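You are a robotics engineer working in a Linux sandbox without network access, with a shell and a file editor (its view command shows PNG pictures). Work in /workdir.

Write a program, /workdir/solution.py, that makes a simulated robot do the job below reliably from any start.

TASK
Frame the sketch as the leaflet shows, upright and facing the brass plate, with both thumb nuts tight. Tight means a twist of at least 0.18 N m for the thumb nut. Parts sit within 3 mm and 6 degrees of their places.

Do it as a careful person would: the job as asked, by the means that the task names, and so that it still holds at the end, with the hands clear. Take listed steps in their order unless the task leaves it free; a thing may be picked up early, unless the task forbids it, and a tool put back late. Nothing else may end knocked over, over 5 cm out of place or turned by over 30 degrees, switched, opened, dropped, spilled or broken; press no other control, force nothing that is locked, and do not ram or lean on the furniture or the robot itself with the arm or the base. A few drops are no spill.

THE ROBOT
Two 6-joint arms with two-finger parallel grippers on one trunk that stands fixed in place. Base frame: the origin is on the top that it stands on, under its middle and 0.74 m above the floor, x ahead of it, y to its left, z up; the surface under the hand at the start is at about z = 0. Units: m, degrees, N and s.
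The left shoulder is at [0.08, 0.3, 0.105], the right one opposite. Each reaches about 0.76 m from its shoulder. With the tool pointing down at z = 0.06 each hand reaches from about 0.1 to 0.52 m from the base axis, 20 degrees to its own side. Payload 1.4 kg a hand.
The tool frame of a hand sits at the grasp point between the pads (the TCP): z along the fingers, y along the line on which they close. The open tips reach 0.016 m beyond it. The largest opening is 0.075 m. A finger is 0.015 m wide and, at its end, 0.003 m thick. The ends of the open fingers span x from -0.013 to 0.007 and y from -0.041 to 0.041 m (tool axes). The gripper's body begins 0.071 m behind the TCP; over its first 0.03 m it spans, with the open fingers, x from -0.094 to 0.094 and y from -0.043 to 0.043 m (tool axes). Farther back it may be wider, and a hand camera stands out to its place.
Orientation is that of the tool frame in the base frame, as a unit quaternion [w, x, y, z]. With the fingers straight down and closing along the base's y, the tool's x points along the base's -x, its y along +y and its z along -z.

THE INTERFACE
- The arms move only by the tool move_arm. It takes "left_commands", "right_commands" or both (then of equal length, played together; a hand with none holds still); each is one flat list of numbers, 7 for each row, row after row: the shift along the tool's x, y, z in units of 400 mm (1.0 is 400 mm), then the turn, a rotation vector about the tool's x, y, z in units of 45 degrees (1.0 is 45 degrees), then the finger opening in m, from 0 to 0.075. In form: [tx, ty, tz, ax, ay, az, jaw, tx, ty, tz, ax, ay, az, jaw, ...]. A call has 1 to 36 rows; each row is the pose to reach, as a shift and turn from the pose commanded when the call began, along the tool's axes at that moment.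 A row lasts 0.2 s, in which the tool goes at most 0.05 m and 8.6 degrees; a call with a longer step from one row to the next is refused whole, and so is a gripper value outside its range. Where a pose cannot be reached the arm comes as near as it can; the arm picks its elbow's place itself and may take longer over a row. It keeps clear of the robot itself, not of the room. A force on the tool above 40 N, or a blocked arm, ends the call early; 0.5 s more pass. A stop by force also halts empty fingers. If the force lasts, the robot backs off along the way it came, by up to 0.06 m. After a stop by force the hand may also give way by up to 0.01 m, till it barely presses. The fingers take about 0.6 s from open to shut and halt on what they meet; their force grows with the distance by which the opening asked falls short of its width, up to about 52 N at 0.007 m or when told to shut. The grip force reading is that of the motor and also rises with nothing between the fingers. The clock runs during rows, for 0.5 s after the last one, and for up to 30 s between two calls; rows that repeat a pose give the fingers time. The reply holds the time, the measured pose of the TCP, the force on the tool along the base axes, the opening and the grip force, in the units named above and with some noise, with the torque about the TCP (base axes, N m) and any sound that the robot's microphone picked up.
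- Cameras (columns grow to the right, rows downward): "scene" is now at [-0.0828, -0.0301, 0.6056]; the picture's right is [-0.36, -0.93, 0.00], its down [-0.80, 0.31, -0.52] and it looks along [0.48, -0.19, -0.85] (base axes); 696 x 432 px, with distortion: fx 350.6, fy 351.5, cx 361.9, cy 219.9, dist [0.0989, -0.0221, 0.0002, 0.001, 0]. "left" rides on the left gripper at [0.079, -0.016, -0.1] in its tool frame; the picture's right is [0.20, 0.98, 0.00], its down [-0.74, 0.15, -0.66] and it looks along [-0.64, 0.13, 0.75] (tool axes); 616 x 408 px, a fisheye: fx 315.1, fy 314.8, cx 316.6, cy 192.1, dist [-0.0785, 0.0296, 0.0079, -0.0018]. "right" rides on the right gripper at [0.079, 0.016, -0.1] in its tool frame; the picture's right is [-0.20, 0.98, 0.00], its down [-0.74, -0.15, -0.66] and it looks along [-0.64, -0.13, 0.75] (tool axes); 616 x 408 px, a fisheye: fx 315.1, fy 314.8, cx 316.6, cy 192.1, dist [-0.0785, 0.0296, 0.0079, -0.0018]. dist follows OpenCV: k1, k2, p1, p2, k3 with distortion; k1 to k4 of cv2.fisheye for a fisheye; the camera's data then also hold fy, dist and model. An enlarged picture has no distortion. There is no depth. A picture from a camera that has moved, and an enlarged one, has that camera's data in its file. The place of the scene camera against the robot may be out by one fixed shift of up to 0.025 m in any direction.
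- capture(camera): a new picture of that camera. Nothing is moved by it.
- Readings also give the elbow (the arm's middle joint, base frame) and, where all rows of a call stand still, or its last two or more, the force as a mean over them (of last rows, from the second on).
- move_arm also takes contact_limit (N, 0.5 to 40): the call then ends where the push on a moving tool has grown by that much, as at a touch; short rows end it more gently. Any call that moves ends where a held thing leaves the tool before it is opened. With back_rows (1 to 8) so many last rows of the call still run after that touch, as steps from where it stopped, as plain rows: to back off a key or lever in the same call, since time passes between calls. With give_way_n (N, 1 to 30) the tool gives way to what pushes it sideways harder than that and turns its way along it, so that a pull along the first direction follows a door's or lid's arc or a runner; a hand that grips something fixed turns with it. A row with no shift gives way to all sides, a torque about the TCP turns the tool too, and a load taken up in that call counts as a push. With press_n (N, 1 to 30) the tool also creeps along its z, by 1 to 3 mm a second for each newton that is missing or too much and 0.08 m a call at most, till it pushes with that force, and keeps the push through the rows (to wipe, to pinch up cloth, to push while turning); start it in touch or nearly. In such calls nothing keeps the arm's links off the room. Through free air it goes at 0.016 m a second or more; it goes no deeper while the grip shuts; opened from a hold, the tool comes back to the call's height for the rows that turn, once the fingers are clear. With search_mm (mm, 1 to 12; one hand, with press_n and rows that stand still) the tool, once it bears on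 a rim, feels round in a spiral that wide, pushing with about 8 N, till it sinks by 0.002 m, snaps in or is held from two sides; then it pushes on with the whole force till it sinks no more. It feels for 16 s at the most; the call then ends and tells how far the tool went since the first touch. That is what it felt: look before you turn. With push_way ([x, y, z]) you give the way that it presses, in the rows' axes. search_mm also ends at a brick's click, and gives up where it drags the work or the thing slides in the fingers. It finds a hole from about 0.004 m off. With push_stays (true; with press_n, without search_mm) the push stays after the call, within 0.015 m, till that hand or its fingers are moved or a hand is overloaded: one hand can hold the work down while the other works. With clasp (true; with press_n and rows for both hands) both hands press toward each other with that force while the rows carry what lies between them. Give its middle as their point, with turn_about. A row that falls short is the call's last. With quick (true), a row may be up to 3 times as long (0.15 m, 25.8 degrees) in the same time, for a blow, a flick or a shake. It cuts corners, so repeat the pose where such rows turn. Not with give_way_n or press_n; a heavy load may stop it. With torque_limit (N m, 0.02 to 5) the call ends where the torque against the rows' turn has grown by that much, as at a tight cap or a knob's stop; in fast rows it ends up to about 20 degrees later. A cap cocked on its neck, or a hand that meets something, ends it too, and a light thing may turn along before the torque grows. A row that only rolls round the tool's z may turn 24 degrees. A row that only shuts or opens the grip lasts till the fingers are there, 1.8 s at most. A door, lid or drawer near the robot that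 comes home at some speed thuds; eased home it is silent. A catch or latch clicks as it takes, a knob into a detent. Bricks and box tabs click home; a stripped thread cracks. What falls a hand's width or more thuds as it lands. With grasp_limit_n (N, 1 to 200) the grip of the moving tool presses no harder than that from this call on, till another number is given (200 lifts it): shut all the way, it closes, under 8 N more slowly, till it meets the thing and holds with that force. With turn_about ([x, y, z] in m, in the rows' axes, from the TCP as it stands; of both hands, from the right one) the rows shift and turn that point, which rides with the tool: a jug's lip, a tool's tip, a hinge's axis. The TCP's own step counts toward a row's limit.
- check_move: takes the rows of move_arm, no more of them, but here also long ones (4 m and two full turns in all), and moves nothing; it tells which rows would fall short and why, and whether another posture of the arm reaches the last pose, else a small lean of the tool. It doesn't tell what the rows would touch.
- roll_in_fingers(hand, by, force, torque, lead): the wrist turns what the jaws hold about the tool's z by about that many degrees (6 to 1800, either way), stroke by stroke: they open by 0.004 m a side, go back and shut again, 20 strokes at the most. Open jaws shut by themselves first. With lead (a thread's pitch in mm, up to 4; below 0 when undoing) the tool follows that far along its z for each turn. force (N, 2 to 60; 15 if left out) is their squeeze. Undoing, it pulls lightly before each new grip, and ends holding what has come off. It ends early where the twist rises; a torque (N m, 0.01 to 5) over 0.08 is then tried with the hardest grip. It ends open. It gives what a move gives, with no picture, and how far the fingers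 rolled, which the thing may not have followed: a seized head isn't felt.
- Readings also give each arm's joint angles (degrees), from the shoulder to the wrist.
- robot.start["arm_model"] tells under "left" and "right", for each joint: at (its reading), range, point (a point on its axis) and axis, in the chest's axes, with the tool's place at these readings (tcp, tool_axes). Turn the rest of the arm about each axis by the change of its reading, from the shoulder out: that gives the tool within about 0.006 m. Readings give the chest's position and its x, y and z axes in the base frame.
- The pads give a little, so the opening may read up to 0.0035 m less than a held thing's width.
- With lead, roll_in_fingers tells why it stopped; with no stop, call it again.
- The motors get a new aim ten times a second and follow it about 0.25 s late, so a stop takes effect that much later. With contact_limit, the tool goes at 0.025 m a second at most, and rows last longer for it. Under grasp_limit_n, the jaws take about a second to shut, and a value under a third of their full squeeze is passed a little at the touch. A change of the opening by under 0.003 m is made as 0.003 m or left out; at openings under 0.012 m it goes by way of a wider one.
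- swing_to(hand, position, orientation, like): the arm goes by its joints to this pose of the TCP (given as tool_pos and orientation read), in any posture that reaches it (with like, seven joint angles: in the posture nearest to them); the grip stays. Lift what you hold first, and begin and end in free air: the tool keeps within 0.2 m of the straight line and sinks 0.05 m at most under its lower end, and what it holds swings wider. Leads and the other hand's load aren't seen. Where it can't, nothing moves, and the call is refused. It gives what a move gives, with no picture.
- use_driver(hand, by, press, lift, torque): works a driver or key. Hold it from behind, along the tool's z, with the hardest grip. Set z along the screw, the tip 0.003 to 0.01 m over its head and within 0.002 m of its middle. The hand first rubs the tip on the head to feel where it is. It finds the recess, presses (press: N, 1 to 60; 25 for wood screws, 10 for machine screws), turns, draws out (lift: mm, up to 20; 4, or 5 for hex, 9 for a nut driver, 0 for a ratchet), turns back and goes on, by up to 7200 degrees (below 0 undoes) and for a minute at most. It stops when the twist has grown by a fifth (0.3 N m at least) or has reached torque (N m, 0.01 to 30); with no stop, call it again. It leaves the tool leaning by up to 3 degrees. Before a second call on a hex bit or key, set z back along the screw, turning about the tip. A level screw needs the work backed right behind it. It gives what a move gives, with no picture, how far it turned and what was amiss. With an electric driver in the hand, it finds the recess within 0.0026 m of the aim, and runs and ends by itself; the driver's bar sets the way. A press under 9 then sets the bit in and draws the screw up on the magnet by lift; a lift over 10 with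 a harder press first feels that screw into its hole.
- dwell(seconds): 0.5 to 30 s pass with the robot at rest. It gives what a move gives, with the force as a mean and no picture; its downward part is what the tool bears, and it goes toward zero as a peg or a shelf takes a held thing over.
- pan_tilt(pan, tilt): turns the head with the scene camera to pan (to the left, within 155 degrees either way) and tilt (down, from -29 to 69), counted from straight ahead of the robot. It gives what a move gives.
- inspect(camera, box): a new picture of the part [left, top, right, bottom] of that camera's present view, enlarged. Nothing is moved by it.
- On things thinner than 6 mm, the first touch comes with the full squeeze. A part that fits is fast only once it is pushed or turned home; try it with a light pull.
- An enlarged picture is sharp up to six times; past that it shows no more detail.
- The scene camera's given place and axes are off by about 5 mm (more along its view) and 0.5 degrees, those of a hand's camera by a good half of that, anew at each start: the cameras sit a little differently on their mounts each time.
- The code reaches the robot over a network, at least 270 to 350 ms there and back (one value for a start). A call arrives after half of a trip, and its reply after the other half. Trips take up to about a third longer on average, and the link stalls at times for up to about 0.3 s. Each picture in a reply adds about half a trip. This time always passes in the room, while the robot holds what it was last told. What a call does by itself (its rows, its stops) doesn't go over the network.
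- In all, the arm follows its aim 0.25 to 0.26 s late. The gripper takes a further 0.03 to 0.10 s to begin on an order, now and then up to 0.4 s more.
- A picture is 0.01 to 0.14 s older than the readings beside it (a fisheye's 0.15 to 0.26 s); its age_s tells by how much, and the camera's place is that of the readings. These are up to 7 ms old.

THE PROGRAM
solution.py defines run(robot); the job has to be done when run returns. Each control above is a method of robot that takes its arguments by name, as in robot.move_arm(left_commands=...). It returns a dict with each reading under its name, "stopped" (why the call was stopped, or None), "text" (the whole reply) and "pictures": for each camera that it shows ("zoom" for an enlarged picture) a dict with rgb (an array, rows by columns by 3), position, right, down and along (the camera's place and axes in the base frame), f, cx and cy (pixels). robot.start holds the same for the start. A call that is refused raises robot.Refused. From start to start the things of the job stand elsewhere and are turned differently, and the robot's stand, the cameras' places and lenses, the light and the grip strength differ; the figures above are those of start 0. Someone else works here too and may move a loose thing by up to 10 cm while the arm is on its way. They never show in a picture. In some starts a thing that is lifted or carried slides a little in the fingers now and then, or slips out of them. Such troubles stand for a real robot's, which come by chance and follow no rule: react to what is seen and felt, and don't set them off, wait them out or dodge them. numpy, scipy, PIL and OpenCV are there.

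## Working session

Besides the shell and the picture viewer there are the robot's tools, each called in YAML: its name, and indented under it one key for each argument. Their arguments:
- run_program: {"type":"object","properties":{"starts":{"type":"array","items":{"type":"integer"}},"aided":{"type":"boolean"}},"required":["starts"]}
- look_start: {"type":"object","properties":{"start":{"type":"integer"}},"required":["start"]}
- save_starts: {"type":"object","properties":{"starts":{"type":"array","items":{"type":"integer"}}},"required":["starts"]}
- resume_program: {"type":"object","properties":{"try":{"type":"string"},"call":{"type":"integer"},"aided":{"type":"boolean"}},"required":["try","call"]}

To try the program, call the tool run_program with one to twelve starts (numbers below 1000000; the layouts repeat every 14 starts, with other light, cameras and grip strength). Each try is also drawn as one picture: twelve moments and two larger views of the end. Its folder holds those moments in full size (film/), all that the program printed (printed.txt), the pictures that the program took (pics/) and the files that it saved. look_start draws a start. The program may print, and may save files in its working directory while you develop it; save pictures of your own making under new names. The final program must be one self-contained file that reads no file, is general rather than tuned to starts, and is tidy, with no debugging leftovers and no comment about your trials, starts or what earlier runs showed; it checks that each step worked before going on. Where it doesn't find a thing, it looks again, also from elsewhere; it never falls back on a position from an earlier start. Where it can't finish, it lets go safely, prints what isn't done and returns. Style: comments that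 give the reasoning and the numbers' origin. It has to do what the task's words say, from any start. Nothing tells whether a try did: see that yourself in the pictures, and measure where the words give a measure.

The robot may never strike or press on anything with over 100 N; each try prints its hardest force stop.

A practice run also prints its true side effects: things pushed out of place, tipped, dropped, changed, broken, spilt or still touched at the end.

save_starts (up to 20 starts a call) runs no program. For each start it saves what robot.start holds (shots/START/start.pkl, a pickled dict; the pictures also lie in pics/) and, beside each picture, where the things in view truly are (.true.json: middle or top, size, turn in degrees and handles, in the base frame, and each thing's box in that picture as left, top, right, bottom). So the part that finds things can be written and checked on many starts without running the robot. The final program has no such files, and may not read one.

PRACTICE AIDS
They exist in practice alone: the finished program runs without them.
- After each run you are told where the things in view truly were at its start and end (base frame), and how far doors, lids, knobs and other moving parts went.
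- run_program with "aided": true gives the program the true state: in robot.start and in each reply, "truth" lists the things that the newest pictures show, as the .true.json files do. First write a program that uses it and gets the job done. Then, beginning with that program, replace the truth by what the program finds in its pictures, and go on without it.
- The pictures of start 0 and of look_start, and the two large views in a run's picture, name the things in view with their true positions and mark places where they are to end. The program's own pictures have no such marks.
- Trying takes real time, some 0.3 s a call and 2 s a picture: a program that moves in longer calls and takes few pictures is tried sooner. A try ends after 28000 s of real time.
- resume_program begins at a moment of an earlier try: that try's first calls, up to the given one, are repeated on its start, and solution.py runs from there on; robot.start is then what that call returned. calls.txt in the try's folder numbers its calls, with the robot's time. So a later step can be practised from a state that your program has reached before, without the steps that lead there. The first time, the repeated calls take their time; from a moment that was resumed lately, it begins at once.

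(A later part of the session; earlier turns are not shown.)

```bash
cd /workdir && cat runs/069_start208/printed.txt | head -30; grep -v "see " runs/069_start208/log.txt | head -70 | cut -c1-220
```

```text
[6 10s]   confirm scene base True [ 176. -208.    0.] [ 0.  0. 90.] rests 1 e1430/q0.91/s1/c0.79 e1173/q0.82/s1/c0.77
[7 14s]   confirm scene top rail True [148.  84.   0.] [ 0.  0. 18.] rests 1 e498/q0.95/s0/c1.00
[8 16s]    WIDER right base ['q0.52 n140', 'q0.44 n169']
[18 36s]   confirm scene rack True [ 316. -148.    0.] [ 0.  0. 90.] rests 1 e1320/q0.77/s1/c0.33
[19 70s]   confirm scene side True [  88. -144.    0.] [0. 0. 0.] rests 1 e627/q0.86/s1/c0.99 e622/q0.86/s6/c0.99 e343/q0.65/s11/c0.99 e214/q0.50/s0/c1.00
[20 104s]   confirm scene side True [200. -52.   0.] [ 0.  0. 90.] rests 1 e569/q0.89/s5/c1.00 e569/q0.89/s1/c1.00 e322/q0.57/s1/c1.00 e160/q0.48/s3/c0.99
[21 124s]   confirm scene thumb nut True [ 336. -276.    0.] [ 0.  0. 45.] rests 3 e103/q0.86/s0/c1.00 e48/q0.69/s0/c1.00 e37/q0.63/s0/c1.00 e33/q0.62/s2/c1.00
[21 125s]   confirm scene thumb nut False [ 240. -420.    0.] [ 0.  0. 45.] rests 3 
[21 126s]   confirm scene thumb nut False [ 240. -420.    0.] [ 0.  0. 45.] rests 3 
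[23 157s]   confirm right thumb nut True [ 240. -420.    0.] [ 0.  0. 45.] rests 3 e413/q0.93/s1/c1.00 e236/q0.69/s0/c1.00 e175/q0.66/s1/c1.00 e157/q0.65/s1/c1.00
[23 157s]    at base [ 181.  -206.8   10. ] yaw -89.4 up [-0. -0.  1.]
[23 157s]    at rack [ 315.6 -149.2   12. ] yaw -92.8 up [0. 0. 1.]
[23 157s]    at top rail [148.7  83.7   7. ] yaw 20.3 up [ 0. -0.  1.]
[23 157s]    at side [  88.3 -142.9   51. ] yaw -176.8 up [-0. -0.  1.]
[23 157s]    at side [201.4 -52.6  51. ] yaw 112.4 up [-0.  0.  1.]
[23 157s]    at thumb nut [ 336.2 -276.3    9. ] yaw 41.1 up [0. 0. 1.]
[23 157s]    at thumb nut [ 238.5 -419.9    9. ] yaw 40.5 up [-0.  0.  1.]
[23 157s]    at sketch [ 358.  -151.3   52.9] yaw -92.8 up [ 0.   -0.05  1.  ]
[23 157s]    at mount [ 318.1 -149.4   52.9] yaw -92.8 up [ 0.   -0.05  1.  ]
[23 157s]    at pane [ 278.1 -147.4   52.9] yaw -92.8 up [ 0.   -0.05  1.  ]
[23 157s]    cal [-0.17  0.39  0.03  0.55  3.3   1.22] [ 0.    0.02 -0.    0.05 -0.    0.  ] [-18.28   0.65   1.69   0.32  -1.08   0.02] [-0.24 -1.13 -1.33 -0.05  0.06  0.08] [ 2.32  2.73 -2.02  0.42 -0.11  0.09]
[23 157s] CHECKPOINT survey
[23 157s] STEP base
[30 178s] site 13.4 21.3 7.1 [192.5 -89.3   0. ] [ -0.  -0. -90.] 1
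[30 221s] asked side 0 0 0.2021991133951615
[34 247s] down [1.  0.4 1.8] [-0.1  0.  -0.2]
[36 251s] width 0.035 57.9
[42 275s] on spot [-2.9  0.5 -0.3] [0.2 0.5 0.2]
[47 279s] asked base 2 2 0.6184311951467425
[49 287s]    WIDER right base ['q0.24 n260', 'q0.65 n216']
[50 289s]    WIDER right base ['q0.55 n227', 'q0.57 n235']
[50 289s] TROUBLE the base isn't where it was
[59 305s]   confirm scene base False [ 144. -204.    0.] [  0.   0. 102.] rests 1 e-130/q0.34/s6/c0.77 e-207/q0.30/s5/c0.83
[60 308s]   confirm scene base False [  96. -296.    0.] [ 0.  0. 24.] rests 1 e-96/q0.31/s10/c0.86 e-168/q0.23/s2/c0.98
[64 318s]   confirm scene base True [ 160. -196.    0.] [ 0.  0. 84.] rests 1 e1138/q0.80/s1/c0.70 e881/q0.71/s1/c0.68
[73 331s]    WIDER scene top rail ['q0.70 n98', 'q0.73 n98']
[74 333s]    WIDER right base ['q0.70 n369', 'q0.72 n367']
[74 337s] site 10.4 18.0 4.1 [191.6 -89.2   0. ] [ -0.  -0. -90.] 0
[75 359s] asked base 1 1 0.561313586254134
[79 373s] down [ -9.2  -2.6 -35.8] [-2.9 -1.8 -0.3]
[80 375s] TROUBLE the fingers didn't get down to the base
[87 382s]    WIDER scene side ['q0.09 n199', 'q0.09 n199']
[92 388s]    WIDER scene top rail ['q0.69 n98', 'q0.72 n98']
[101 396s]    WIDER scene top rail ['q0.70 n98', 'q0.71 n98']
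[103 420s]   confirm scene side True [ 172. -120.    0.] [0. 0. 0.] rests 1 e969/q0.94/s5/c1.00 e888/q0.94/s4/c1.00 e578/q0.77/s7/c1.00 e573/q0.76/s7/c1.00
[107 423s] asked side 4 4 0.08206912777004514
[111 424s] asked side 4 4 0.08206912777004514
[114 435s]    WIDER right side ['q0.67 n598', 'q0.71 n586']
[115 436s] down [ 1.2 -1.2  1.6] [ 0.   0.  -0.2]
[117 438s] width 0.0352 57.9
[122 459s] on spot [-37.4 -28.   18.4] [-5.4  4.6 -3. ]
[123 459s] move_arm | stopped in row 1 (right hand): the force on the tool passed its limit  [0.1966, -0.0388, 0.089] | right joints allow a turn about the tool's z of: [130.0, -120.0] ; stops so far: 1, the hardest at 4
[123 459s] TROUBLE stopped in row 1 (right hand): the force on the tool passed its limit at 40 N (the readings are from after the stop); the commanded pose is now the measured one
[126 463s]    WIDER scene base ['q0.14 n436', 'q0.14 n426']
[127 465s]    WIDER scene base ['q0.18 n400', 'q0.16 n392']
[130 468s]    WIDER scene side ['q0.31 n248', 'q0.28 n292']
[131 469s]    WIDER scene side ['q0.28 n332', 'q0.30 n338']
[135 476s]   confirm scene base False [ 192. -164.    0.] [  0.   0. 102.] rests 1 e54/q0.43/s3/c0.60 e-93/q0.35/s3/c0.49
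[136 479s]   confirm scene base False [  40. -308.    0.] [ 0.  0. 90.] rests 1 e-65/q0.35/s0/c0.76 e-95/q0.34/s1/c0.82
[142 487s]   confirm scene base False [ 192. -160.    0.] [  0.   0. 102.] rests 1 e164/q0.48/s2/c0.57 e64/q0.43/s2/c0.51
[152 499s]   confirm scene base False [ 196. -156.    0.] [  0.   0. 102.] rests 1 e-8/q0.40/s1/c0.83 e-55/q0.38/s3/c0.68
[154 502s]   confirm scene base False [ 196. -156.    0.] [  0.   0. 102.] rests 1 e-24/q0.39/s1/c0.83 e-45/q0.38/s3/c0.68
[155 517s]   confirm scene side False [168. -88.   0.] [0. 0. 0.] rests 1 e-129/q0.27/s13/c0.80 e-141/q0.29/s1/c0.94 e-142/q0.28/s3/c0.91 e-143/q0.28/s3/c0.92
[156 520s]   confirm scene base False [ 196. -156.    0.] [  0.   0. 102.] rests 1 e-29/q0.39/s3/c0.67 e-20/q0.39/s1/c0.84
[159 526s]   confirm right base False [ 196. -156.    0.] [  0.   0. 102.] rests 1 e-7/q0.40/s1/c0.53 e-208/q0.32/s2/c0.54
[160 531s]   confirm scene base False [ 276. -196.    0.] [ 0.  0. 18.] rests 1 e-136/q0.28/s0/c0.97 e-142/q0.27/s0/c0.96 e-180/q0.29/s7/c0.55 e-192/q0.28/s3/c0.40
[162 536s]   confirm right base False [ 276. -196.    0.] [ 0.  0. 18.] rests 1 e2/q0.40/s11/c0.75 e-103/q0.34/s8/c0.73 e-202/q0.25/s10/c0.76 e-215/q0.21/s10/c0.69
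[163 537s]   confirm scene base False [  36. -312.    0.] [ 0.  0. 90.] rests 1 e-119/q0.32/s2/c0.80 e-165/q0.29/s1/c0.79
[164 541s]   confirm scene base False [ 276. -112.    0.] [ 0.  0. 18.] rests 1 e-135/q0.32/s16/c0.28 e-171/q0.28/s6/c0.48 e-188/q0.29/s14/c0.41 e-205/q0.28/s20/c0.47
[166 548s]   confirm right base False [ 276. -112.    0.] [ 0.  0. 18.] rests 1 e-302/q0.25/s12/c0.73 e-308/q0.25/s12/c0.56 e-369/q0.26/s11/c0.45 e-382/q0.25/s11/c0.34
```

View /workdir/runs/069_start208/film.png

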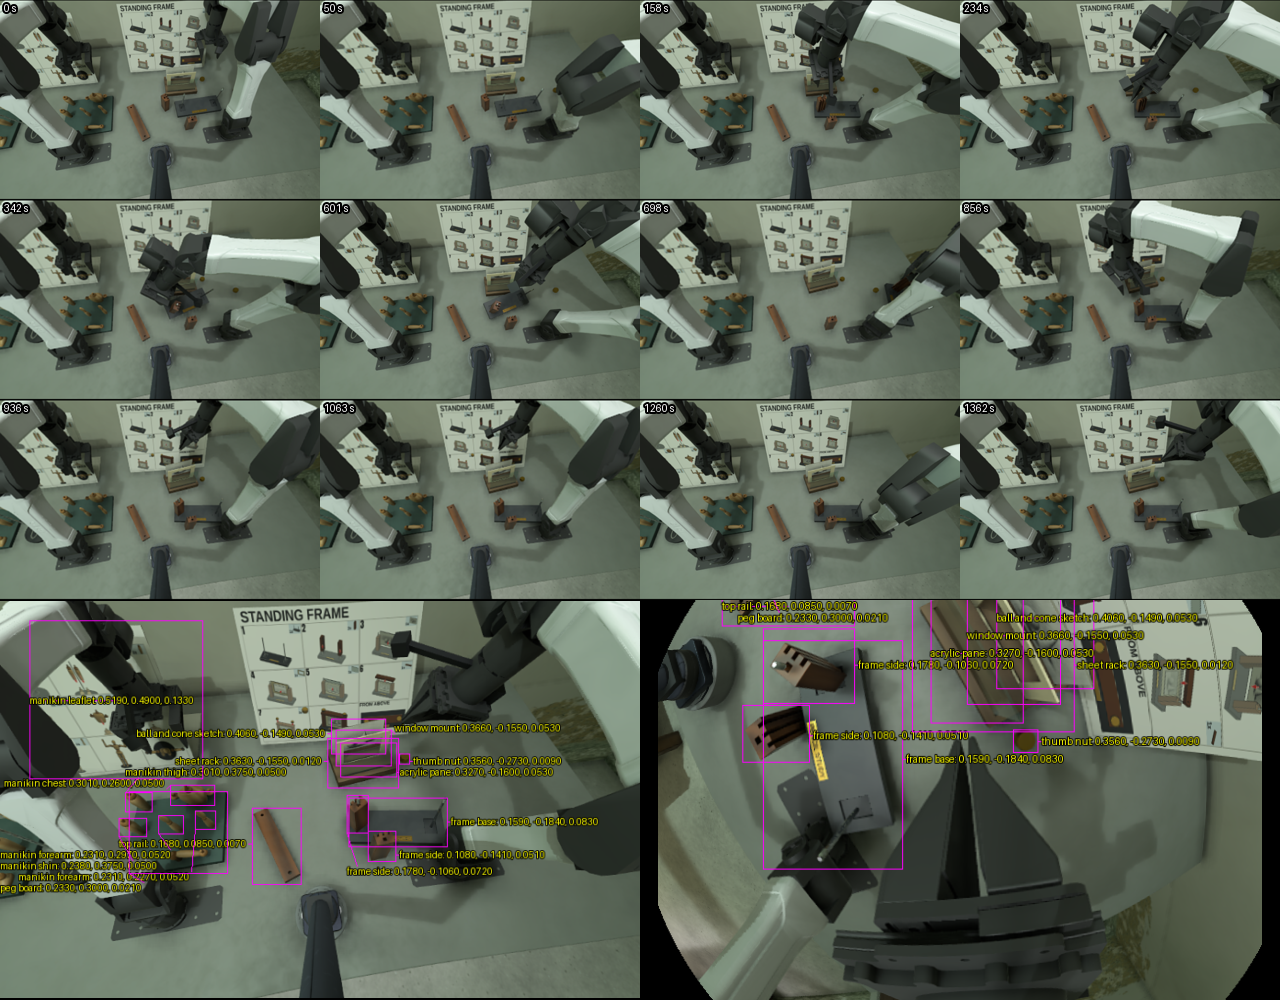

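```bash
cd /workdir && sed -n '/STEP base/,/^\[131/p' runs/069_start208/log.txt | cut -c1-200; cat dev/v; ls runs/069_start208/pics | head -120 | tr '\n' ' '
```

```text
[23 157s] STEP base
[24 159s]    see scene base True n474 q0.91 s1 c0.96 [-0.  -0.1  0.1] [-0.  0.  0.]
[25 160s]    see scene rack True n478 q0.92 s0 c0.29 [ 0.  0. -0.] [ 0. -0.  0.]
[26 161s]    see scene top rail True n399 q0.92 s0 c1.00 [-0.   0.1  0. ] [ 0. -0.  0.]
[27 163s]    see scene side True n310 q0.87 s0 c1.00 [-0.1  0.  -0.1] [-0.  0.  0.]
[28 164s]    see scene side True n292 q0.89 s0 c1.00 [-0.1 -0.  -0.1] [0. 0. 0.]
[29 165s]    see scene thumb nut True n148 q0.87 s0 c1.00 [-0. -0. -0.] [ 0.  -0.  -0.1]
[30 167s]    see scene thumb nut True n154 q0.90 s1 c1.00 [-0.4 -2.   0. ] [ 0.  -0.   0.7]
[30 178s] site 13.4 21.3 7.1 [192.5 -89.3   0. ] [ -0.  -0. -90.] 1
[30 221s] asked side 0 0 0.2021991133951615
[33 245s]    see right side True n619 q0.82 s4 c0.85 [ 0.1 -1.8 -0.5] [-0.4  0.2  0.7]
[34 247s] down [1.  0.4 1.8] [-0.1  0.  -0.2]
[35 250s]    see right side True n562 q0.79 s3 c0.89 [-0.2 -1.5  1.3] [-0.4 -0.1 -0.1]
[36 251s] width 0.035 57.9
[38 257s]    see right side True n487 q0.87 s2 c0.79 [-3.1  0.9  0.3] [0.1 0.7 0.3]
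[41 272s]    see right side True n504 q0.83 s0 c0.82 [ 0.1  0.  -0. ] [0.  0.  0.1]
[42 275s] on spot [-2.9  0.5 -0.3] [0.2 0.5 0.2]
[45 279s]    see right side True n620 q0.77 s1 c0.77 [-0.3  0.4 -0.5] [-0.2  0.2  1. ]
[47 279s] asked base 2 2 0.6184311951467425
[49 287s]    WIDER right base ['q0.24 n260', 'q0.65 n216']
[49 287s]    see right base False n216 q0.65 s43 c0.71 [-15.   -9.6  -3.6] [ 0.5  2.6 -3. ]
[50 289s]    WIDER right base ['q0.55 n227', 'q0.57 n235']
[50 289s]    see right base False n235 q0.57 s9 c1.00 [  4.7 -14.3  -2.4] [-0.2 -0.9 -5.5]
[50 289s] TROUBLE the base isn't where it was
[53 293s]    see scene rack True n364 q0.90 s0 c0.19 [ 0.  0. -0.] [0. 0. 0.]
[54 294s]    see scene top rail True n400 q0.92 s0 c1.00 [-0.  0.  0.] [ 0. -0.  0.]
[55 295s]    see scene side True n310 q0.85 s1 c0.99 [-0.   0.  -0.1] [-0.  0.  0.]
[56 296s]    see scene thumb nut True n113 q0.86 s0 c1.00 [-0.  0. -0.] [ 0.   0.  -0.2]
[57 298s]    see scene thumb nut True n154 q0.85 s0 c1.00 [-0. -0. -0.] [ 0. -0.  0.]
[58 299s]    see scene rack True n161 q0.81 s0 c0.21 [-0. -0.  0.] [ 0. -0.  0.]
[58 300s]    see scene top rail True n98 q0.71 s0 c1.00 [-0. -0. -0.] [-0.  0. -0.]
[59 305s]   confirm scene base False [ 144. -204.    0.] [  0.   0. 102.] rests 1 e-130/q0.34/s6/c0.77 e-207/q0.30/s5/c0.83
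[60 308s]   confirm scene base False [  96. -296.    0.] [ 0.  0. 24.] rests 1 e-96/q0.31/s10/c0.86 e-168/q0.23/s2/c0.98
[63 312s]    see scene rack True n44 q0.89 s0 c1.00 [-0. -0.  0.] [ 0.  0. -0.]
[63 312s]    see scene top rail True n98 q0.71 s0 c1.00 [-0. -0. -0.] [-0.  0. -0.]
[64 318s]   confirm scene base True [ 160. -196.    0.] [ 0.  0. 84.] rests 1 e1138/q0.80/s1/c0.70 e881/q0.71/s1/c0.68
[65 320s]    see right base True n212 q0.78 s0 c0.63 [ 0.3 -0.7  0.2] [-0.1 -0.  -0.2]
[65 321s]    see right rack True n194 q0.81 s0 c0.16 [-0.4 -0.1  0.5] [0.  0.1 0. ]
[65 321s]    see right top rail True n163 q0.91 s1 c1.00 [ 0.3 -0.3 -0.6] [-0.1  0.  -0.1]
[67 323s]    see right base True n361 q0.77 s1 c0.88 [-0.3 -0.3  0.2] [-0.1 -0.   0. ]
[67 323s]    see right rack True n286 q0.81 s5 c0.44 [ 0.7  0.4 -0.1] [-0.1  0.  -0.2]
[69 326s]    see right base True n389 q0.74 s2 c0.80 [ 0.5  0.8 -0.2] [ 0.1 -0.  -0.1]
[69 326s]    see right rack True n263 q0.81 s0 c0.86 [0.1 0.  0. ] [ 0. -0. -0.]
[71 328s]    see right base True n392 q0.83 s1 c0.55 [-0.   0.3 -0.1] [ 0. -0. -0.]
[71 328s]    see right rack True n236 q0.90 s1 c0.88 [ 0.1 -0.1 -0.4] [-0. -0. -0.]
[73 330s]    see scene base True n268 q0.84 s0 c0.73 [ 0. -0.  0.] [ 0. -0. -0.]
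[73 330s]    see scene rack True n214 q0.82 s0 c0.34 [-0. -0.  0.] [ 0. -0. -0.]
[73 331s]    WIDER scene top rail ['q0.70 n98', 'q0.73 n98']
[73 331s]    see scene top rail True n98 q0.73 s0 c1.00 [-0.5 -0.  -0.1] [ 0.   0.1 -0.2]
[74 333s]    WIDER right base ['q0.70 n369', 'q0.72 n367']
[74 333s]    see right base True n367 q0.72 s1 c0.76 [-0.9 -0.9 -1.2] [0.4 0.  0.3]
[74 333s]    see right rack True n239 q0.91 s1 c0.68 [ 0.3  0.1 -0.1] [-0.   0.  -0.1]
[74 333s]    see right top rail True n82 q0.89 s0 c1.00 [ 0.  -0.  -0.3] [-0.  0. -0.]
[74 337s] site 10.4 18.0 4.1 [191.6 -89.2   0. ] [ -0.  -0. -90.] 0
[75 359s] asked base 1 1 0.561313586254134
[78 371s]    see right base True n393 q0.82 s4 c0.72 [3.6 0.8 0.6] [ 0.1 -0.4  0. ]
[79 373s] down [ -9.2  -2.6 -35.8] [-2.9 -1.8 -0.3]
[80 375s]    see right base True n387 q0.81 s20 c0.66 [ 2.9 -1.4 -3.2] [-0.4 -0.7 -0.1]
[80 375s] TROUBLE the fingers didn't get down to the base
[83 378s]    see scene base True n412 q0.82 s2 c0.79 [-0.  -0.1  0.2] [-0.  0. -0.]
[84 379s]    see scene rack True n328 q0.89 s0 c0.25 [ 0.  0. -0.] [0. 0. 0.]
[85 380s]    see scene top rail True n399 q0.93 s0 c1.00 [-0.  0.  0.] [-0. -0.  0.]
[86 381s]    see scene side True n309 q0.85 s0 c0.99 [-0.   0.  -0.1] [-0.  0.  0.]
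[87 382s]    WIDER scene side ['q0.09 n199', 'q0.09 n199']
[87 382s]    see scene side False n199 q0.09 s2 c0.00 [-0.4 -2.5 -0.6] [-0.6 -0.4 -0.3]
[88 383s]    see scene side False n15 q0.15 s15 c1.00 [ -1.  -20.1   0. ] [-0.   0.  -2.1]
[89 384s]    see scene thumb nut True n154 q0.81 s0 c1.00 [ 0.  0. -0.] [ 0.  -0.  -0.2]
[92 387s]    see scene base True n242 q0.82 s0 c0.68 [ 0. -0.  0.] [ 0. -0. -0.]
[92 388s]    WIDER scene top rail ['q0.69 n98', 'q0.72 n98']
[92 388s]    see scene top rail True n98 q0.72 s0 c1.00 [-0.5 -0.1  0. ] [ 0.   0.1 -0.2]
[93 389s]    see right base True n194 q0.79 s1 c0.64 [-1.4  1.   0.9] [ 0.2  0.3 -0.2]
[93 389s]    see right rack True n188 q0.82 s1 c0.20 [-0.3  0.   0.6] [ 0.   0.1 -0. ]
[93 389s]    see right top rail True n171 q0.91 s1 c1.00 [ 0.3 -0.   0.2] [ 0.   0.  -0.1]
[95 391s]    see right base True n354 q0.75 s3 c0.88 [-0.2 -0.8  0.2] [-0.1 -0.   0. ]
[95 391s]    see right rack True n281 q0.77 s1 c0.44 [0.2 0.2 0. ] [-0.   0.  -0.1]
[97 392s]    see right base True n391 q0.75 s2 c0.56 [-0.2  0.5  0.1] [ 0.   0.  -0.1]
[97 392s]    see right rack True n269 q0.80 s0 c0.83 [ 0. -0. -0.] [-0. -0.  0.]
[99 394s]    see right base True n392 q0.83 s1 c0.76 [ 0.5  0.1 -0.2] [ 0.  -0.1 -0. ]
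[99 394s]    see right rack True n238 q0.90 s1 c0.89 [-0.2 -0.2 -0.2] [-0. -0.  0.]
[101 396s]    see scene base True n268 q0.83 s0 c0.73 [ 0. -0.  0.] [ 0. -0. -0.]
[101 396s]    see scene rack True n214 q0.82 s0 c0.34 [-0. -0.  0.] [ 0.  0. -0.]
[101 396s]    WIDER scene top rail ['q0.70 n98', 'q0.71 n98']
[101 396s]    see scene top rail True n98 q0.71 s0 c1.00 [-0.3 -0.1 -0.2] [ 0.   0.2 -0.2]
[102 397s]    see right base True n368 q0.71 s0 c0.72 [ 0.1 -0.2 -0.1] [-0. -0.  0.]
[102 397s]    see right rack True n240 q0.91 s0 c0.67 [ 0.  -0.  -0.1] [-0. -0.  0.]
[102 397s]    see right top rail True n82 q0.89 s0 c1.00 [-0.  -0.  -0.3] [-0.1 -0.   0. ]
[103 420s]   confirm scene side True [ 172. -120.    0.] [0. 0. 0.] rests 1 e969/q0.94/s5/c1.00 e888/q0.94/s4/c1.00 e578/q0.77/s7/c1.00 e573/q0.76/s7/c1.00
[107 423s] asked side 4 4 0.08206912777004514
[111 424s] asked side 4 4 0.08206912777004514
[114 435s]    WIDER right side ['q0.67 n598', 'q0.71 n586']
[114 435s]    see right side True n586 q0.71 s3 c0.95 [-1.1 -0.8  3.5] [-0.3  0.8  0.1]
[115 436s] down [ 1.2 -1.2  1.6] [ 0.   0.  -0.2]
[116 438s]    see right side True n557 q0.79 s4 c0.99 [-0.   0.2  1.3] [ 0.  -0.   0.1]
[117 438s] width 0.0352 57.9
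[119 441s]    see right side True n482 q0.80 s0 c0.94 [ 0.2  0.2 -0.4] [ 0.1  0.4 -0.2]
[121 456s]    see right side True n490 q0.81 s0 c0.89 [ 0.   0.  -0.1] [ 0.1  0.1 -0.1]
[122 459s] on spot [-37.4 -28.   18.4] [-5.4  4.6 -3. ]
[123 459s] move_arm | stopped in row 1 (right hand): the force on the tool passed its limit  [0.1966, -0.0388, 0.089] | right joints allow a turn about the tool's z of: [130.0, -120.0] ; stops so far:
[123 459s] TROUBLE stopped in row 1 (right hand): the force on the tool passed its limit at 40 N (the readings are from after the stop); the commanded pose is now the measured one
[126 463s]    WIDER scene base ['q0.14 n436', 'q0.14 n426']
[126 463s]    see scene base False n426 q0.14 s2 c0.19 [ 1.5 -1.1 -0.5] [-0.1 -0.7  0.4]
[127 465s]    WIDER scene base ['q0.18 n400', 'q0.16 n392']
[127 465s]    see scene base False n392 q0.16 s32 c0.42 [-14.5  24.6  -0.7] [-0.2 -0.5  8.8]
[128 465s]    see scene top rail True n400 q0.93 s0 c1.00 [-0.  0.  0.] [-0. -0.  0.]
[129 466s]    see scene side True n310 q0.86 s0 c0.99 [-0.   0.  -0.1] [-0.  0. -0.]
[130 468s]    WIDER scene side ['q0.31 n248', 'q0.28 n292']
[130 468s]    see scene side False n292 q0.28 s19 c0.39 [-9.3 -4.1 -1.7] [ 0.9 -0.5 -0. ]
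[131 469s]    WIDER scene side ['q0.28 n332', 'q0.30 n338']
#!/usr/bin/env python
# montage of overlay files matching patterns in a run: v RUN cols size pat...
import sys,glob,cv2; sys.path.insert(0,'/workdir/dev')
from viz import sheet
r=sorted(glob.glob('/workdir/runs/'+sys.argv[1]+'*'))[-1]; cols=int(sys.argv[2]); w=int(sys.argv[3]); ims=[]
for p in sys.argv[4:]:
    for f in sorted(glob.glob(r+'/ov/'+p+'*') or glob.glob(r+'/'+p+'*.png')or glob.glob(r+'/'+p+'*.jpg')):
        im=cv2.imread(f)[:,:,::-1].copy(); cv2.putText(im,f.split('/')[-1][:-4],(4,18),0,.6,(255,255,0),2); ims.append(im)
sheet(ims[-cols*4:],'/tmp/a.png',cols,w,int(w*.8)); print(len(ims))
000_left.json 000_left.png 000_right.json 000_right.png 000_scene.json 000_scene.png 001_scene.json 001_scene.png 006_scene.json 006_scene.png 007_zoom.json 007_zoom.png 008_zoom.json 008_zoom.png 009_right.json 009_right.png 012_right.json 012_right.png 014_right.json 014_right.png 017_right.json 017_right.png 019_scene.json 019_scene.png 020_right.json 020_right.png 021_zoom.json 021_zoom.png 022_zoom.json 022_zoom.png 023_zoom.json 023_zoom.png 025_zoom.json 025_zoom.png 029_zoom.json 029_zoom.png 030_zoom.json 030_zoom.png 032_zoom.json 032_zoom.png 033_zoom.json 033_zoom.png 034_zoom.json 034_zoom.png 035_zoom.json 035_zoom.png 036_zoom.json 036_zoom.png 037_zoom.json 037_zoom.png 042_zoom.json 042_zoom.png 045_zoom.json 045_zoom.png 049_zoom.json 049_zoom.png 053_zoom.json 053_zoom.png 059_zoom.json 059_zoom.png 064_zoom.json 064_zoom.png 065_zoom.json 065_zoom.png 069_zoom.json 069_zoom.png 070_zoom.json 070_zoom.png 071_zoom.json 071_zoom.png 072_zoom.json 072_zoom.png 073_zoom.json 073_zoom.png 074_scene.json 074_scene.png 075_zoom.json 075_zoom.png 076_zoom.json 076_zoom.png 080_scene.json 080_scene.png 081_zoom.json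 081_zoom.png 082_right.json 082_right.png 084_right.json 084_right.png 087_right.json 087_right.png 089_right.json 089_right.png 091_scene.json 091_scene.png 092_right.json 092_right.png 098_zoom.json 098_zoom.png 100_zoom.json 100_zoom.png 104_zoom.json 104_zoom.png 105_zoom.json 105_zoom.png 106_zoom.json 106_zoom.png 107_zoom.json 107_zoom.png 108_zoom.json 108_zoom.png 109_zoom.json 109_zoom.png 110_zoom.json 110_zoom.png 113_scene.json 113_scene.png 114_right.json 114_right.png 116_right.json 116_right.png 
```

```bash
cd /workdir && ls runs/069_start208/ov | head -40 | tr '\n' ' '; dev/v 069_start208 4 400 pics/053_zoom pics/059_zoom pics/064_zoom pics/065_zoom pics/074_scene pics/080_scene pics/082_right pics/091_scene; sed -n 36,50p runs/069_start208/calls.txt | tr '\n' ';'
```

```text
0006_01_cf_scene_base.jpg 0007_02_cf_scene_toprail.jpg 0008_03_right_base.jpg 0008_04_right_toprail.jpg 0010_05_right_base.jpg 0012_06_right_base.jpg 0014_07_right_base.jpg 0016_08_scene_base.jpg 0016_09_scene_toprail.jpg 0017_10_right_base.jpg 0017_11_right_toprail.jpg 0018_12_cf_scene_rack.jpg 0019_13_cf_scene_side.jpg 0020_14_cf_scene_side.jpg 0021_15_cf_scene_thumbnut.jpg 0023_16_cf_right_thumbnut.jpg 0024_17_scene_base.jpg 0025_18_scene_rack.jpg 0026_19_scene_toprail.jpg 0027_20_scene_side.jpg 0028_21_scene_side.jpg 0029_22_scene_thumbnut.jpg 0030_23_scene_thumbnut.jpg 0033_24_right_side.jpg 0035_25_right_side.jpg 0038_26_right_side.jpg 0041_27_right_side.jpg 0045_28_right_side.jpg 0049_29_right_base.jpg 0050_30_right_base.jpg 0053_31_scene_rack.jpg 0054_32_scene_toprail.jpg 0055_33_scene_side.jpg 0056_34_scene_thumbnut.jpg 0057_35_scene_thumbnut.jpg 0058_36_scene_rack.jpg 0058_37_scene_toprail.jpg 0059_38_cf_scene_base.jpg 0060_39_cf_scene_base.jpg 0063_40_scene_rack.jpg 8
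36 103.9 s move_arm;37 107.7 s move_arm;38 108.1 s inspect;39 118.0 s move_arm;40 123.8 s move_arm;41 124.3 s inspect;42 129.9 s move_arm;43 131.8 s move_arm;44 135.6 s move_arm;45 136.0 s inspect;46 137.2 s check_move;47 137.6 s check_move;48 146.0 s move_arm;49 146.4 s inspect;50 147.5 s inspect;
```

View /tmp/a.png

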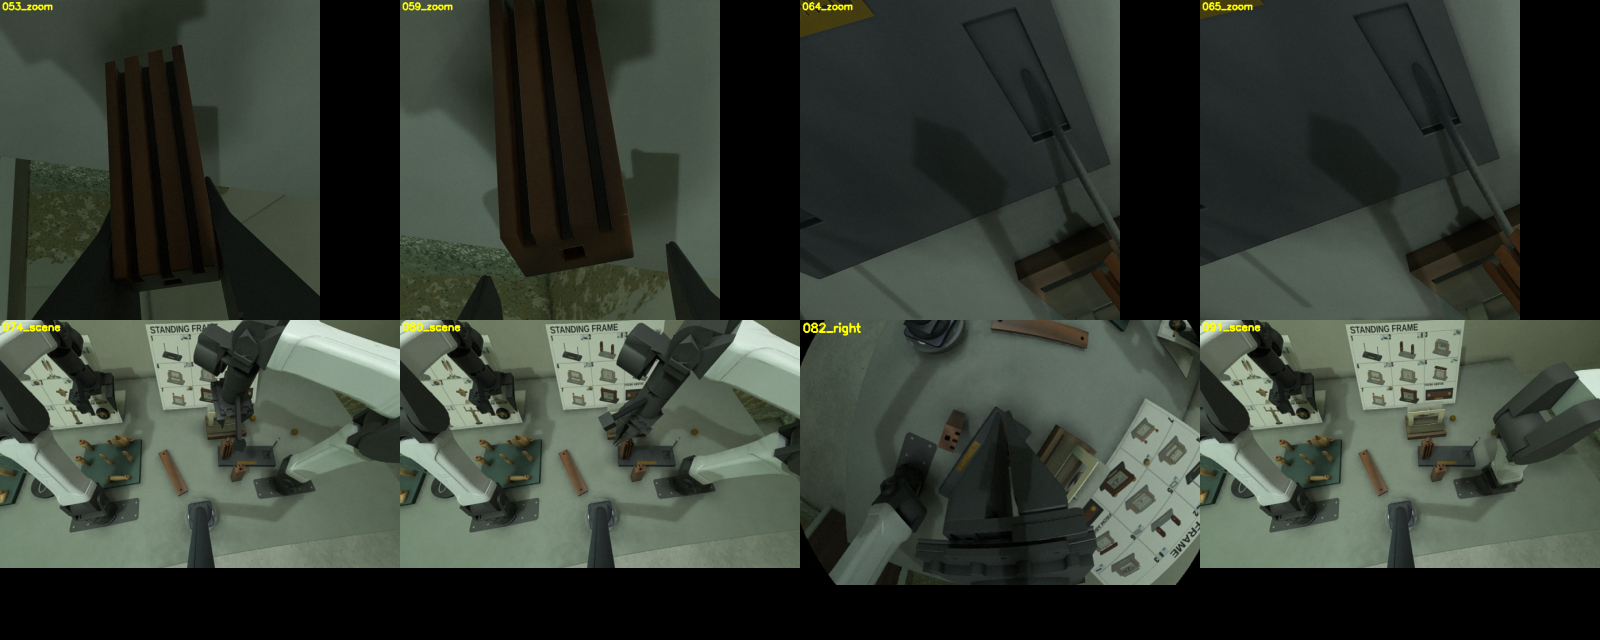

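```bash
cd /workdir && dev/v 069_start208 4 400 0027 0028 0033 0035 0038 0041 0045 0049 0050 0055 0059 0064; ls runs/069_start208/film
```

```text
12
00_0s.png
01_50s.png
02_158s.png
03_234s.png
04_342s.png
05_601s.png
06_698s.png
07_856s.png
08_936s.png
09_1063s.png
10_1260s.png
11_1362s.png
```

View /tmp/a.png

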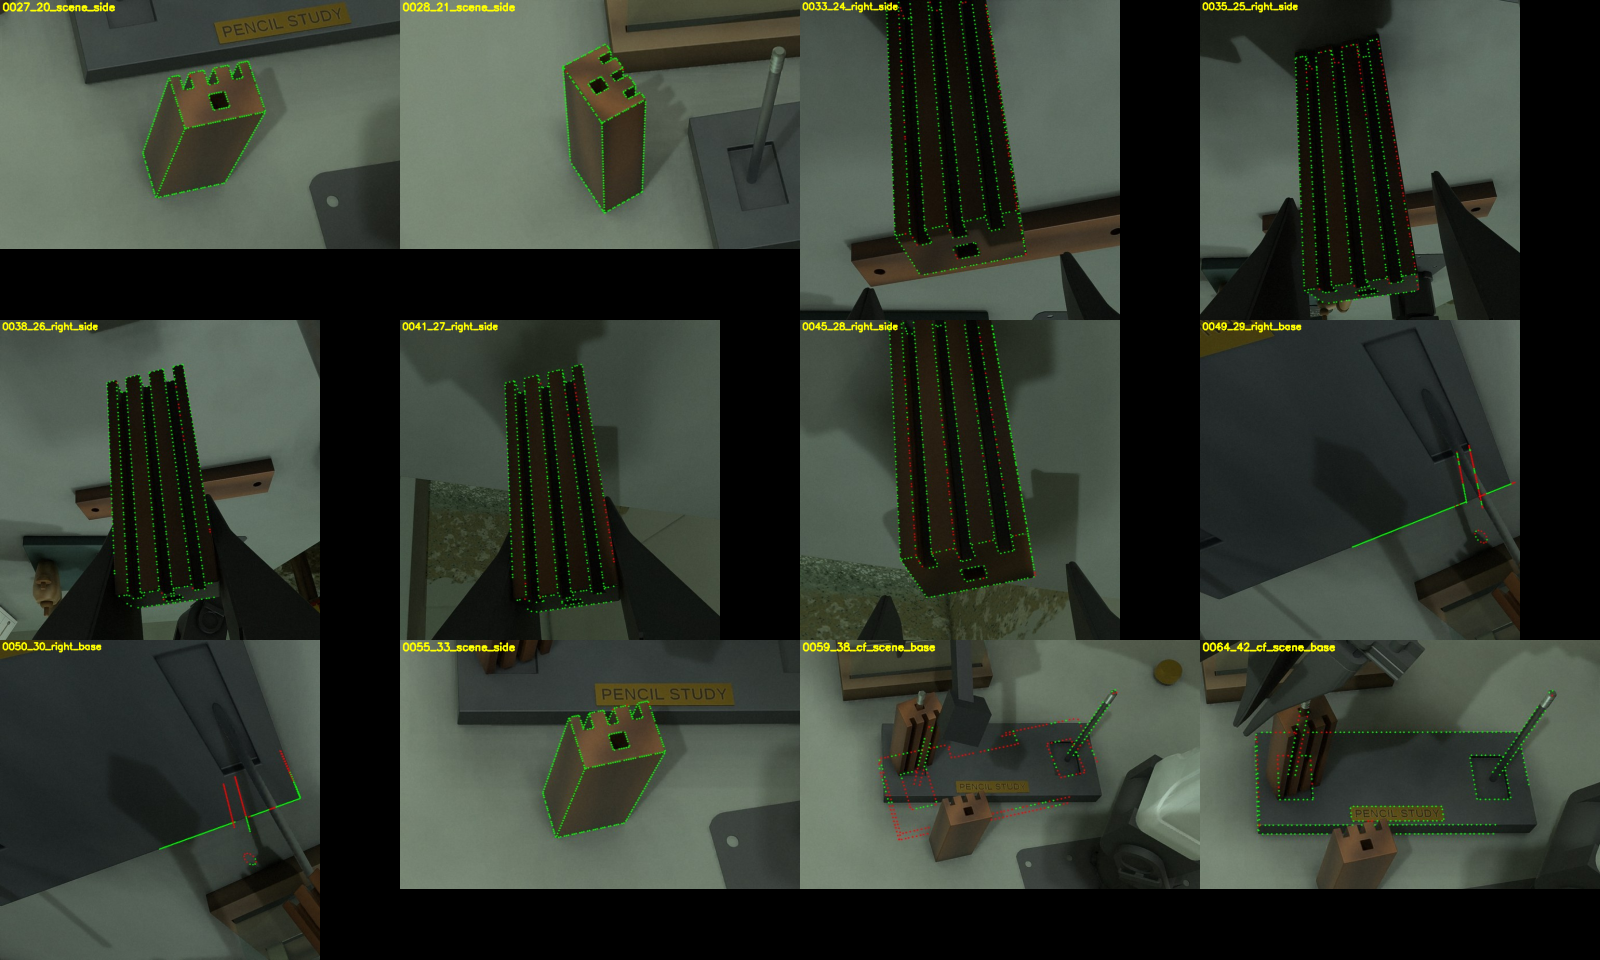

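```bash
cd /workdir && cat dev/harness.py; cat runs/069_start208/pics/059_zoom.json | head -40 | tr -d '\n '; echo; cat runs/069_start208/pics/064_zoom.json | tr -d '\n '; ls runs/069_start208
```

```text
"""dev wrapper: logs to log.txt, saves overlays, checkpoints"""
import sys,pickle,time,os,traceback
sys.path.insert(0,'/workdir/dev')
import main; from main import *; from dbg import overlay
np.set_printoptions(suppress=True,linewidth=200,precision=2)
class St: calls=0; t0=time.time(); pics=0; truth={}; f=None; n=0; sim=0
def log(*a):
    if St.f is None: St.f=open('log.txt','a')
    print('[%d %.0fs]'%(St.calls,time.time()-St.t0),*a,file=St.f,flush=True)
main.log=log; main.print=lambda *a:None
class Rob:
    def __init__(s,r): s.r=r; s.start=r.start; s.Refused=r.Refused
    def __getattr__(s,n):
        if n.startswith('__') or n=='r': raise AttributeError(n)
        def f(**k):
            o=getattr(s.r,n)(**k); St.calls+=1
            if o.get('truth'): St.truth=o['truth']
            if n not in('capture','inspect','check_move'):
                t=o['text']
                if o.get('stopped') or n not in('move_arm',) or 'sound' in t or 'out of reach' in t or 'hear' in t: log(n,'|',str(o.get('stopped'))[:70],o['right_tool_pos'],'|',' ; '.join(l for l in t.split('\n') if not l.startswith(('left_','right_','chest','head','time')))[:400])
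            return o
        return f
    def __reduce__(s): return (int,())
def fmt(M):
    d=unstep(M); return '%s %s'%(np.round(d[:3]/MM,1),np.round(d[3:]/DEG,1))
main.fmt=fmt
def save(m,tag):
    os.makedirs('ov',exist_ok=True); St.n+=1
    cv2.imwrite('ov/%04d_%02d_%s.jpg'%(St.calls,St.n%100,tag.replace(' ','')),overlay(m)[:,:,::-1],[1,88])
_bm=main.best_match; _me=Scene.measure; _cf=Scene.confirm
def bm(p,sh,M,S,h):
    m=_bm(p,sh,M,S,h); St.m=m; St.M=M; St.h=h
    if m is not None: St.all.append(m)
    with open('cases.pkl','ab') as f: pickle.dump(dict(call=St.calls,lens={k:v for k,v in p.data.items() if k!='rgb'},colour=p.camera.table_colour,name=St.name,M=M,S=S,cells=[c.cell_contents for c in h.__closure__]),f)
    return m
St.all=[]; main.best_match=bm
def me(s,pic,part):
    St.all=[]; St.name=part.name; r=_me(s,pic,part); m=St.m
    if len(St.all)>1: log('   WIDER',pic.camera.name,part.name,['q%.2f n%d'%(a.quality,len(a.points)) for a in St.all])
    if m is None: log('   see',pic.camera.name,part.name,'-')
    else: log('   see',pic.camera.name,part.name,r,'n%d q%.2f s%.0f c%.2f'%(len(m.points),m.quality,m.surprise,m.colour_share(St.h)),fmt(inv(St.M)@m.M)); save(m,pic.camera.name+'_'+part.name)
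    return r
def cf(s,part,spot,rest,cam):
    St.all=[]; St.name=part.name; r=_cf(s,part,spot,rest,cam); A=sorted(St.all,key=lambda m:-m.explained(.55 if part in s.nuts else .4)*(1+m.marks_seen()))
    log('  confirm',cam.name,part.name,r,fmt(spot),'rests',len(rest),' '.join('e%.0f/q%.2f/s%.0f/c%.2f'%(m.explained(.55 if part in s.nuts else .4),m.quality,m.surprise,m.colour_share(St.h)) for m in A[:4]))
    if A: save(A[0],'cf_'+cam.name+'_'+part.name)
    return r
Scene.measure=me; Scene.confirm=cf
def checkpoint(job,name):
    with open('ck_%d_%s.pkl'%(St.calls,name),'wb') as f: pickle.dump((St.calls,job),f)
    log('CHECKPOINT',name)
main.checkpoint=checkpoint
def restore(path,robot):
    St.calls,job=pickle.load(open(path,'rb')); r=Rob(robot)
    job.robot=job.arm.robot=job.idle_arm.robot=r
    return job
def report(job):
    for p in job.loose+job.sheets:
        if p.found: M=p.pose; log('   at',p.name,np.round(apply(M,[p.shape.size*EZ/2])[0]/MM,1),'yaw %.1f'%(heading(M[:3,0])/DEG),'up',np.round(M[2,:3],2))
        else: log('   MISSING',p.name)
    t=job.arm.tool; x=job.belief.x; log('   cal',x[t.offset]/DEG,x[t.sag]/DEG,x[t.foot]/spread(1,1),x[job.arm.camera.block]/spread(1,1),x[job.head.block]/spread(1,1))
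def refresh(job):
    """give a restored job the present shapes and grips"""
    class R: start=pickle.load(open('/workdir/shots/0/start.pkl','rb'))
    new=type(job)(R)
    for a,b in zip(job.loose+job.sheets,new.loose+new.sheets):
        for k,v in b.__dict__.items():
            if k in('shape','grips','lift','mass','rock') or k not in a.__dict__: setattr(a,k,v)
    for a,b in((job,new),(job.arm,new.arm),(job.idle_arm,new.arm)):
        for k,v in b.__dict__.items():
            if k not in a.__dict__: setattr(a,k,v)
    return job
_rs=restore
def restore(path,robot):
    j=_rs(path,robot); j.__class__=getattr(main,'Framer',Handler); return refresh(j)
def drive(robot,ck=None,upto=99,pre=None):
    if ck: j=restore('/workdir/runs/'+ck,robot)
    else:
        j=Framer(Rob(robot)); j.begin(); j.done=0; report(j); checkpoint(j,'survey')
    if pre: pre(j)
    try:
        for i,(name,*st) in enumerate(j.steps()):
            if j.done<=i<upto:
                log('STEP',name); j.attempt(*st); j.done=i+1; checkpoint(j,'s%d'%j.done)
        log('DONE')
    except Unfinished as e: log('UNFINISHED',e)
    except Exception: log('CRASH',traceback.format_exc())
    if upto==99:
        try: j.withdraw()
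        except Exception: log('CRASH',traceback.format_exc())
    return j
def pick_resume(robot,cases,**k):
    """cases: (ck, call, lost part name or None); chooses by the readings in calls.txt's moment"""
    here=os.getcwd(); log('cwd',here)
    for ck,call,lost in cases:
        if lost is None:
            j=pickle.load(open('/workdir/runs/'+ck,'rb'))[1]
            if norm(np.array(j.arm.reply['right_tool_pos'])-robot.start['right_tool_pos'])>1*MM: continue
            return drive(robot,ck,**k)
    for ck,call,lost in cases:
        if lost is not None and abs(robot.start['time_s']-call)<1.5:
            def pre(j):
                for a in(j.arm,j.idle_arm): a.note(robot.start); a.lose_aim(); a.jaw=min(a.width,OPEN)
                p=[p for p in j.loose if p.name==lost and p.parent is j.table]
                for x in p: x.parent=None
            return drive(robot,ck,pre=pre,**k)
    log('no case',robot.start['time_s'])
{"position":[0.1616,-0.4196,0.1709],"right":[0.8861,0.4484,0.1174],"down":[0.0612,-0.3643,0.9293],"along":[0.4594,-0.8163,-0.3502],"f":846.4,"cx":348.3,"cy":637.8,"age_s":0.223}
{"position":[0.1386,-0.0919,0.2606],"right":[0.1007,0.9268,0.3619],"down":[0.2361,-0.3755,0.8963],"along":[0.9665,-0.0048,-0.2566],"f":387.3,"cx":830.4,"cy":830.4,"age_s":0.214}calls.txt
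cases.pkl
ck_23_survey.pkl
film
film.png
log.txt
ov
pics
printed.txt
solution.py
```

```bash
cd /workdir && grep -n "lift" src/60_scene* src/30_belief* | head; cat > solution.py <<'E'
import sys; sys.path.insert(0,'/workdir/dev')
from harness import *
def run(robot):
    s=robot.start
    print({k:v for k,v in s.items() if k.startswith('right') or k=='time_s'})
    r=robot.capture(camera='right'); print([t for t in r['truth'] if 'side' in t.get('name','') or 'base' in t.get('name','')])
    r=robot.capture(camera='scene'); print([t for t in r['truth'] if 'side' in t.get('name','') or 'base' in t.get('name','')])
E
```

```text
src/60_scene.py:13:        self.base = Part(belief, "base", base_shape(), BASE_GRIPS, lift=0.05, mass=0.5)
src/60_scene.py:16:        self.sides = [Part(belief, "side", side_shape(), SIDE_GRIPS, lift=0.045) for _ in range(2)]
src/60_scene.py:18:        self.sketch = Part(belief, "sketch", sheet_shape(None), sheet_grips(96, 82), lift=0.028)
src/60_scene.py:19:        self.mount = Part(belief, "mount", sheet_shape(None, window=True), sheet_grips(96), lift=0.028)
src/60_scene.py:20:        self.pane = Part(belief, "pane", sheet_shape(None), sheet_grips(96), lift=0.028)
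src/30_belief.py:145:    """lift is the fingers' last stretch down to it, and its first way up."""
src/30_belief.py:147:    def __init__(self, belief, name, shape, grips=(), lift=0.04, mass=0.04):
src/30_belief.py:149:        self.name, self.shape, self.grips, self.lift, self.mass = name, shape, grips, lift, mass
```

resume_program:
  try: "069_start208"
  call: 48
  aided: true

```text
start 208: the program ran to its end; ended at 147 s after 2 calls; force stops 0; side effects: fr stile0 is still touched; picture: runs/070_start208/film.png
truly, at the start (base frame, m): frame base middle [0.201, -0.204, 0.073], turned -89.0 degrees; frame side middle [0.221, -0.051, 0.051], turned 113.0 degrees; frame side middle [0.108, -0.141, 0.051], turned -176.0 degrees; ball and cone sketch middle [0.377, -0.148, 0.053], turned -93.0 degrees; window mount middle [0.337, -0.147, 0.053], turned -93.0 degrees; acrylic pane middle [0.297, -0.145, 0.053], turned -93.0 degrees; top rail middle [0.168, 0.085, 0.007], turned 21.0 degrees; thumb nut middle [0.356, -0.273, 0.009], turned -49.0 degrees; thumb nut middle [0.26, -0.418, 0.009], turned 142.0 degrees; manikin chest middle [0.301, 0.26, 0.05], turned -90.0 degrees; manikin thigh middle [0.301, 0.375, 0.05], turned -90.0 degrees; manikin forearm middle [0.231, 0.297, 0.052], turned -90.0 degrees; manikin shin middle [0.238, 0.375, 0.05], turned -90.0 degrees; manikin forearm middle [0.231, 0.227, 0.052], turned -90.0 degrees; sheet rack middle [0.335, -0.147, 0.012], turned -93.0 degrees; peg board middle [0.233, 0.3, 0.021], turned -90.0 degrees
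truly, at the end (base frame, m): frame base middle [0.205, -0.189, 0.091], turned -98.0 degrees; frame side middle [0.246, -0.096, 0.184], turned 7.0 degrees; frame side middle [0.108, -0.141, 0.051], turned -176.0 degrees; ball and cone sketch middle [0.377, -0.148, 0.053], turned -93.0 degrees; window mount middle [0.337, -0.147, 0.053], turned -93.0 degrees; acrylic pane middle [0.297, -0.145, 0.053], turned -93.0 degrees; top rail middle [0.168, 0.085, 0.007], turned 21.0 degrees; thumb nut middle [0.356, -0.273, 0.009], turned -49.0 degrees; thumb nut middle [0.26, -0.418, 0.009], turned 142.0 degrees; manikin chest middle [0.301, 0.26, 0.05], turned -90.0 degrees; manikin thigh middle [0.301, 0.375, 0.05], turned -90.0 degrees; manikin forearm middle [0.231, 0.297, 0.052], turned -90.0 degrees; manikin shin middle [0.238, 0.375, 0.05], turned -90.0 degrees; manikin forearm middle [0.231, 0.227, 0.052], turned -90.0 degrees; peg board middle [0.233, 0.3, 0.021], turned -90.0 degrees; manikin leaflet middle [0.519, 0.49, 0.133], turned -90.0 degrees
{'time_s': 146.0, 'right_tool_pos': [0.2611, -0.0913, 0.2225], 'right_orientation': [0.303, 0.008, 0.944, 0.13], 'right_contact_force': [2.4, -6.0, 26.2], 'right_torque': [-0.56, -0.18, 0.19], 'right_width': 0.038, 'right_grasp_force': 40.0, 'right_joint angles': [49.2, -18.6, 0.0, 103.1, 60.0, 106.0, 45.0], 'right_elbow': [0.0179, -0.3481, 0.355], "right joints allow a turn about the tool's z of": [70.0, -180.0]}
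[{'name': 'frame base', 'centre': [0.206, -0.19, 0.09], 'size': [0.21, 0.08, 0.145], 'yaw': -97.0, 'tilt': 15, 'foot_top_z': [-0.002, 0.183]}, {'name': 'frame side', 'centre': [0.246, -0.097, 0.184], 'size': [0.024, 0.036, 0.102], 'yaw': 7.0, 'tilt': 26, 'foot_top_z': [0.13, 0.237]}, {'name': 'frame side', 'centre': [0.108, -0.141, 0.051], 'size': [0.024, 0.036, 0.102], 'yaw': -176.0, 'tilt': 0, 'foot_top_z': [0.0, 0.102]}]
[{'name': 'frame base', 'centre': [0.205, -0.189, 0.091], 'size': [0.21, 0.08, 0.145], 'yaw': -98.0, 'tilt': 15, 'foot_top_z': [-0.002, 0.183]}, {'name': 'frame side', 'centre': [0.246, -0.097, 0.184], 'size': [0.024, 0.036, 0.102], 'yaw': 7.0, 'tilt': 26, 'foot_top_z': [0.13, 0.237]}, {'name': 'frame side', 'centre': [0.108, -0.141, 0.051], 'size': [0.024, 0.036, 0.102], 'yaw': -176.0, 'tilt': 0, 'foot_top_z': [0.0, 0.102]}]
```

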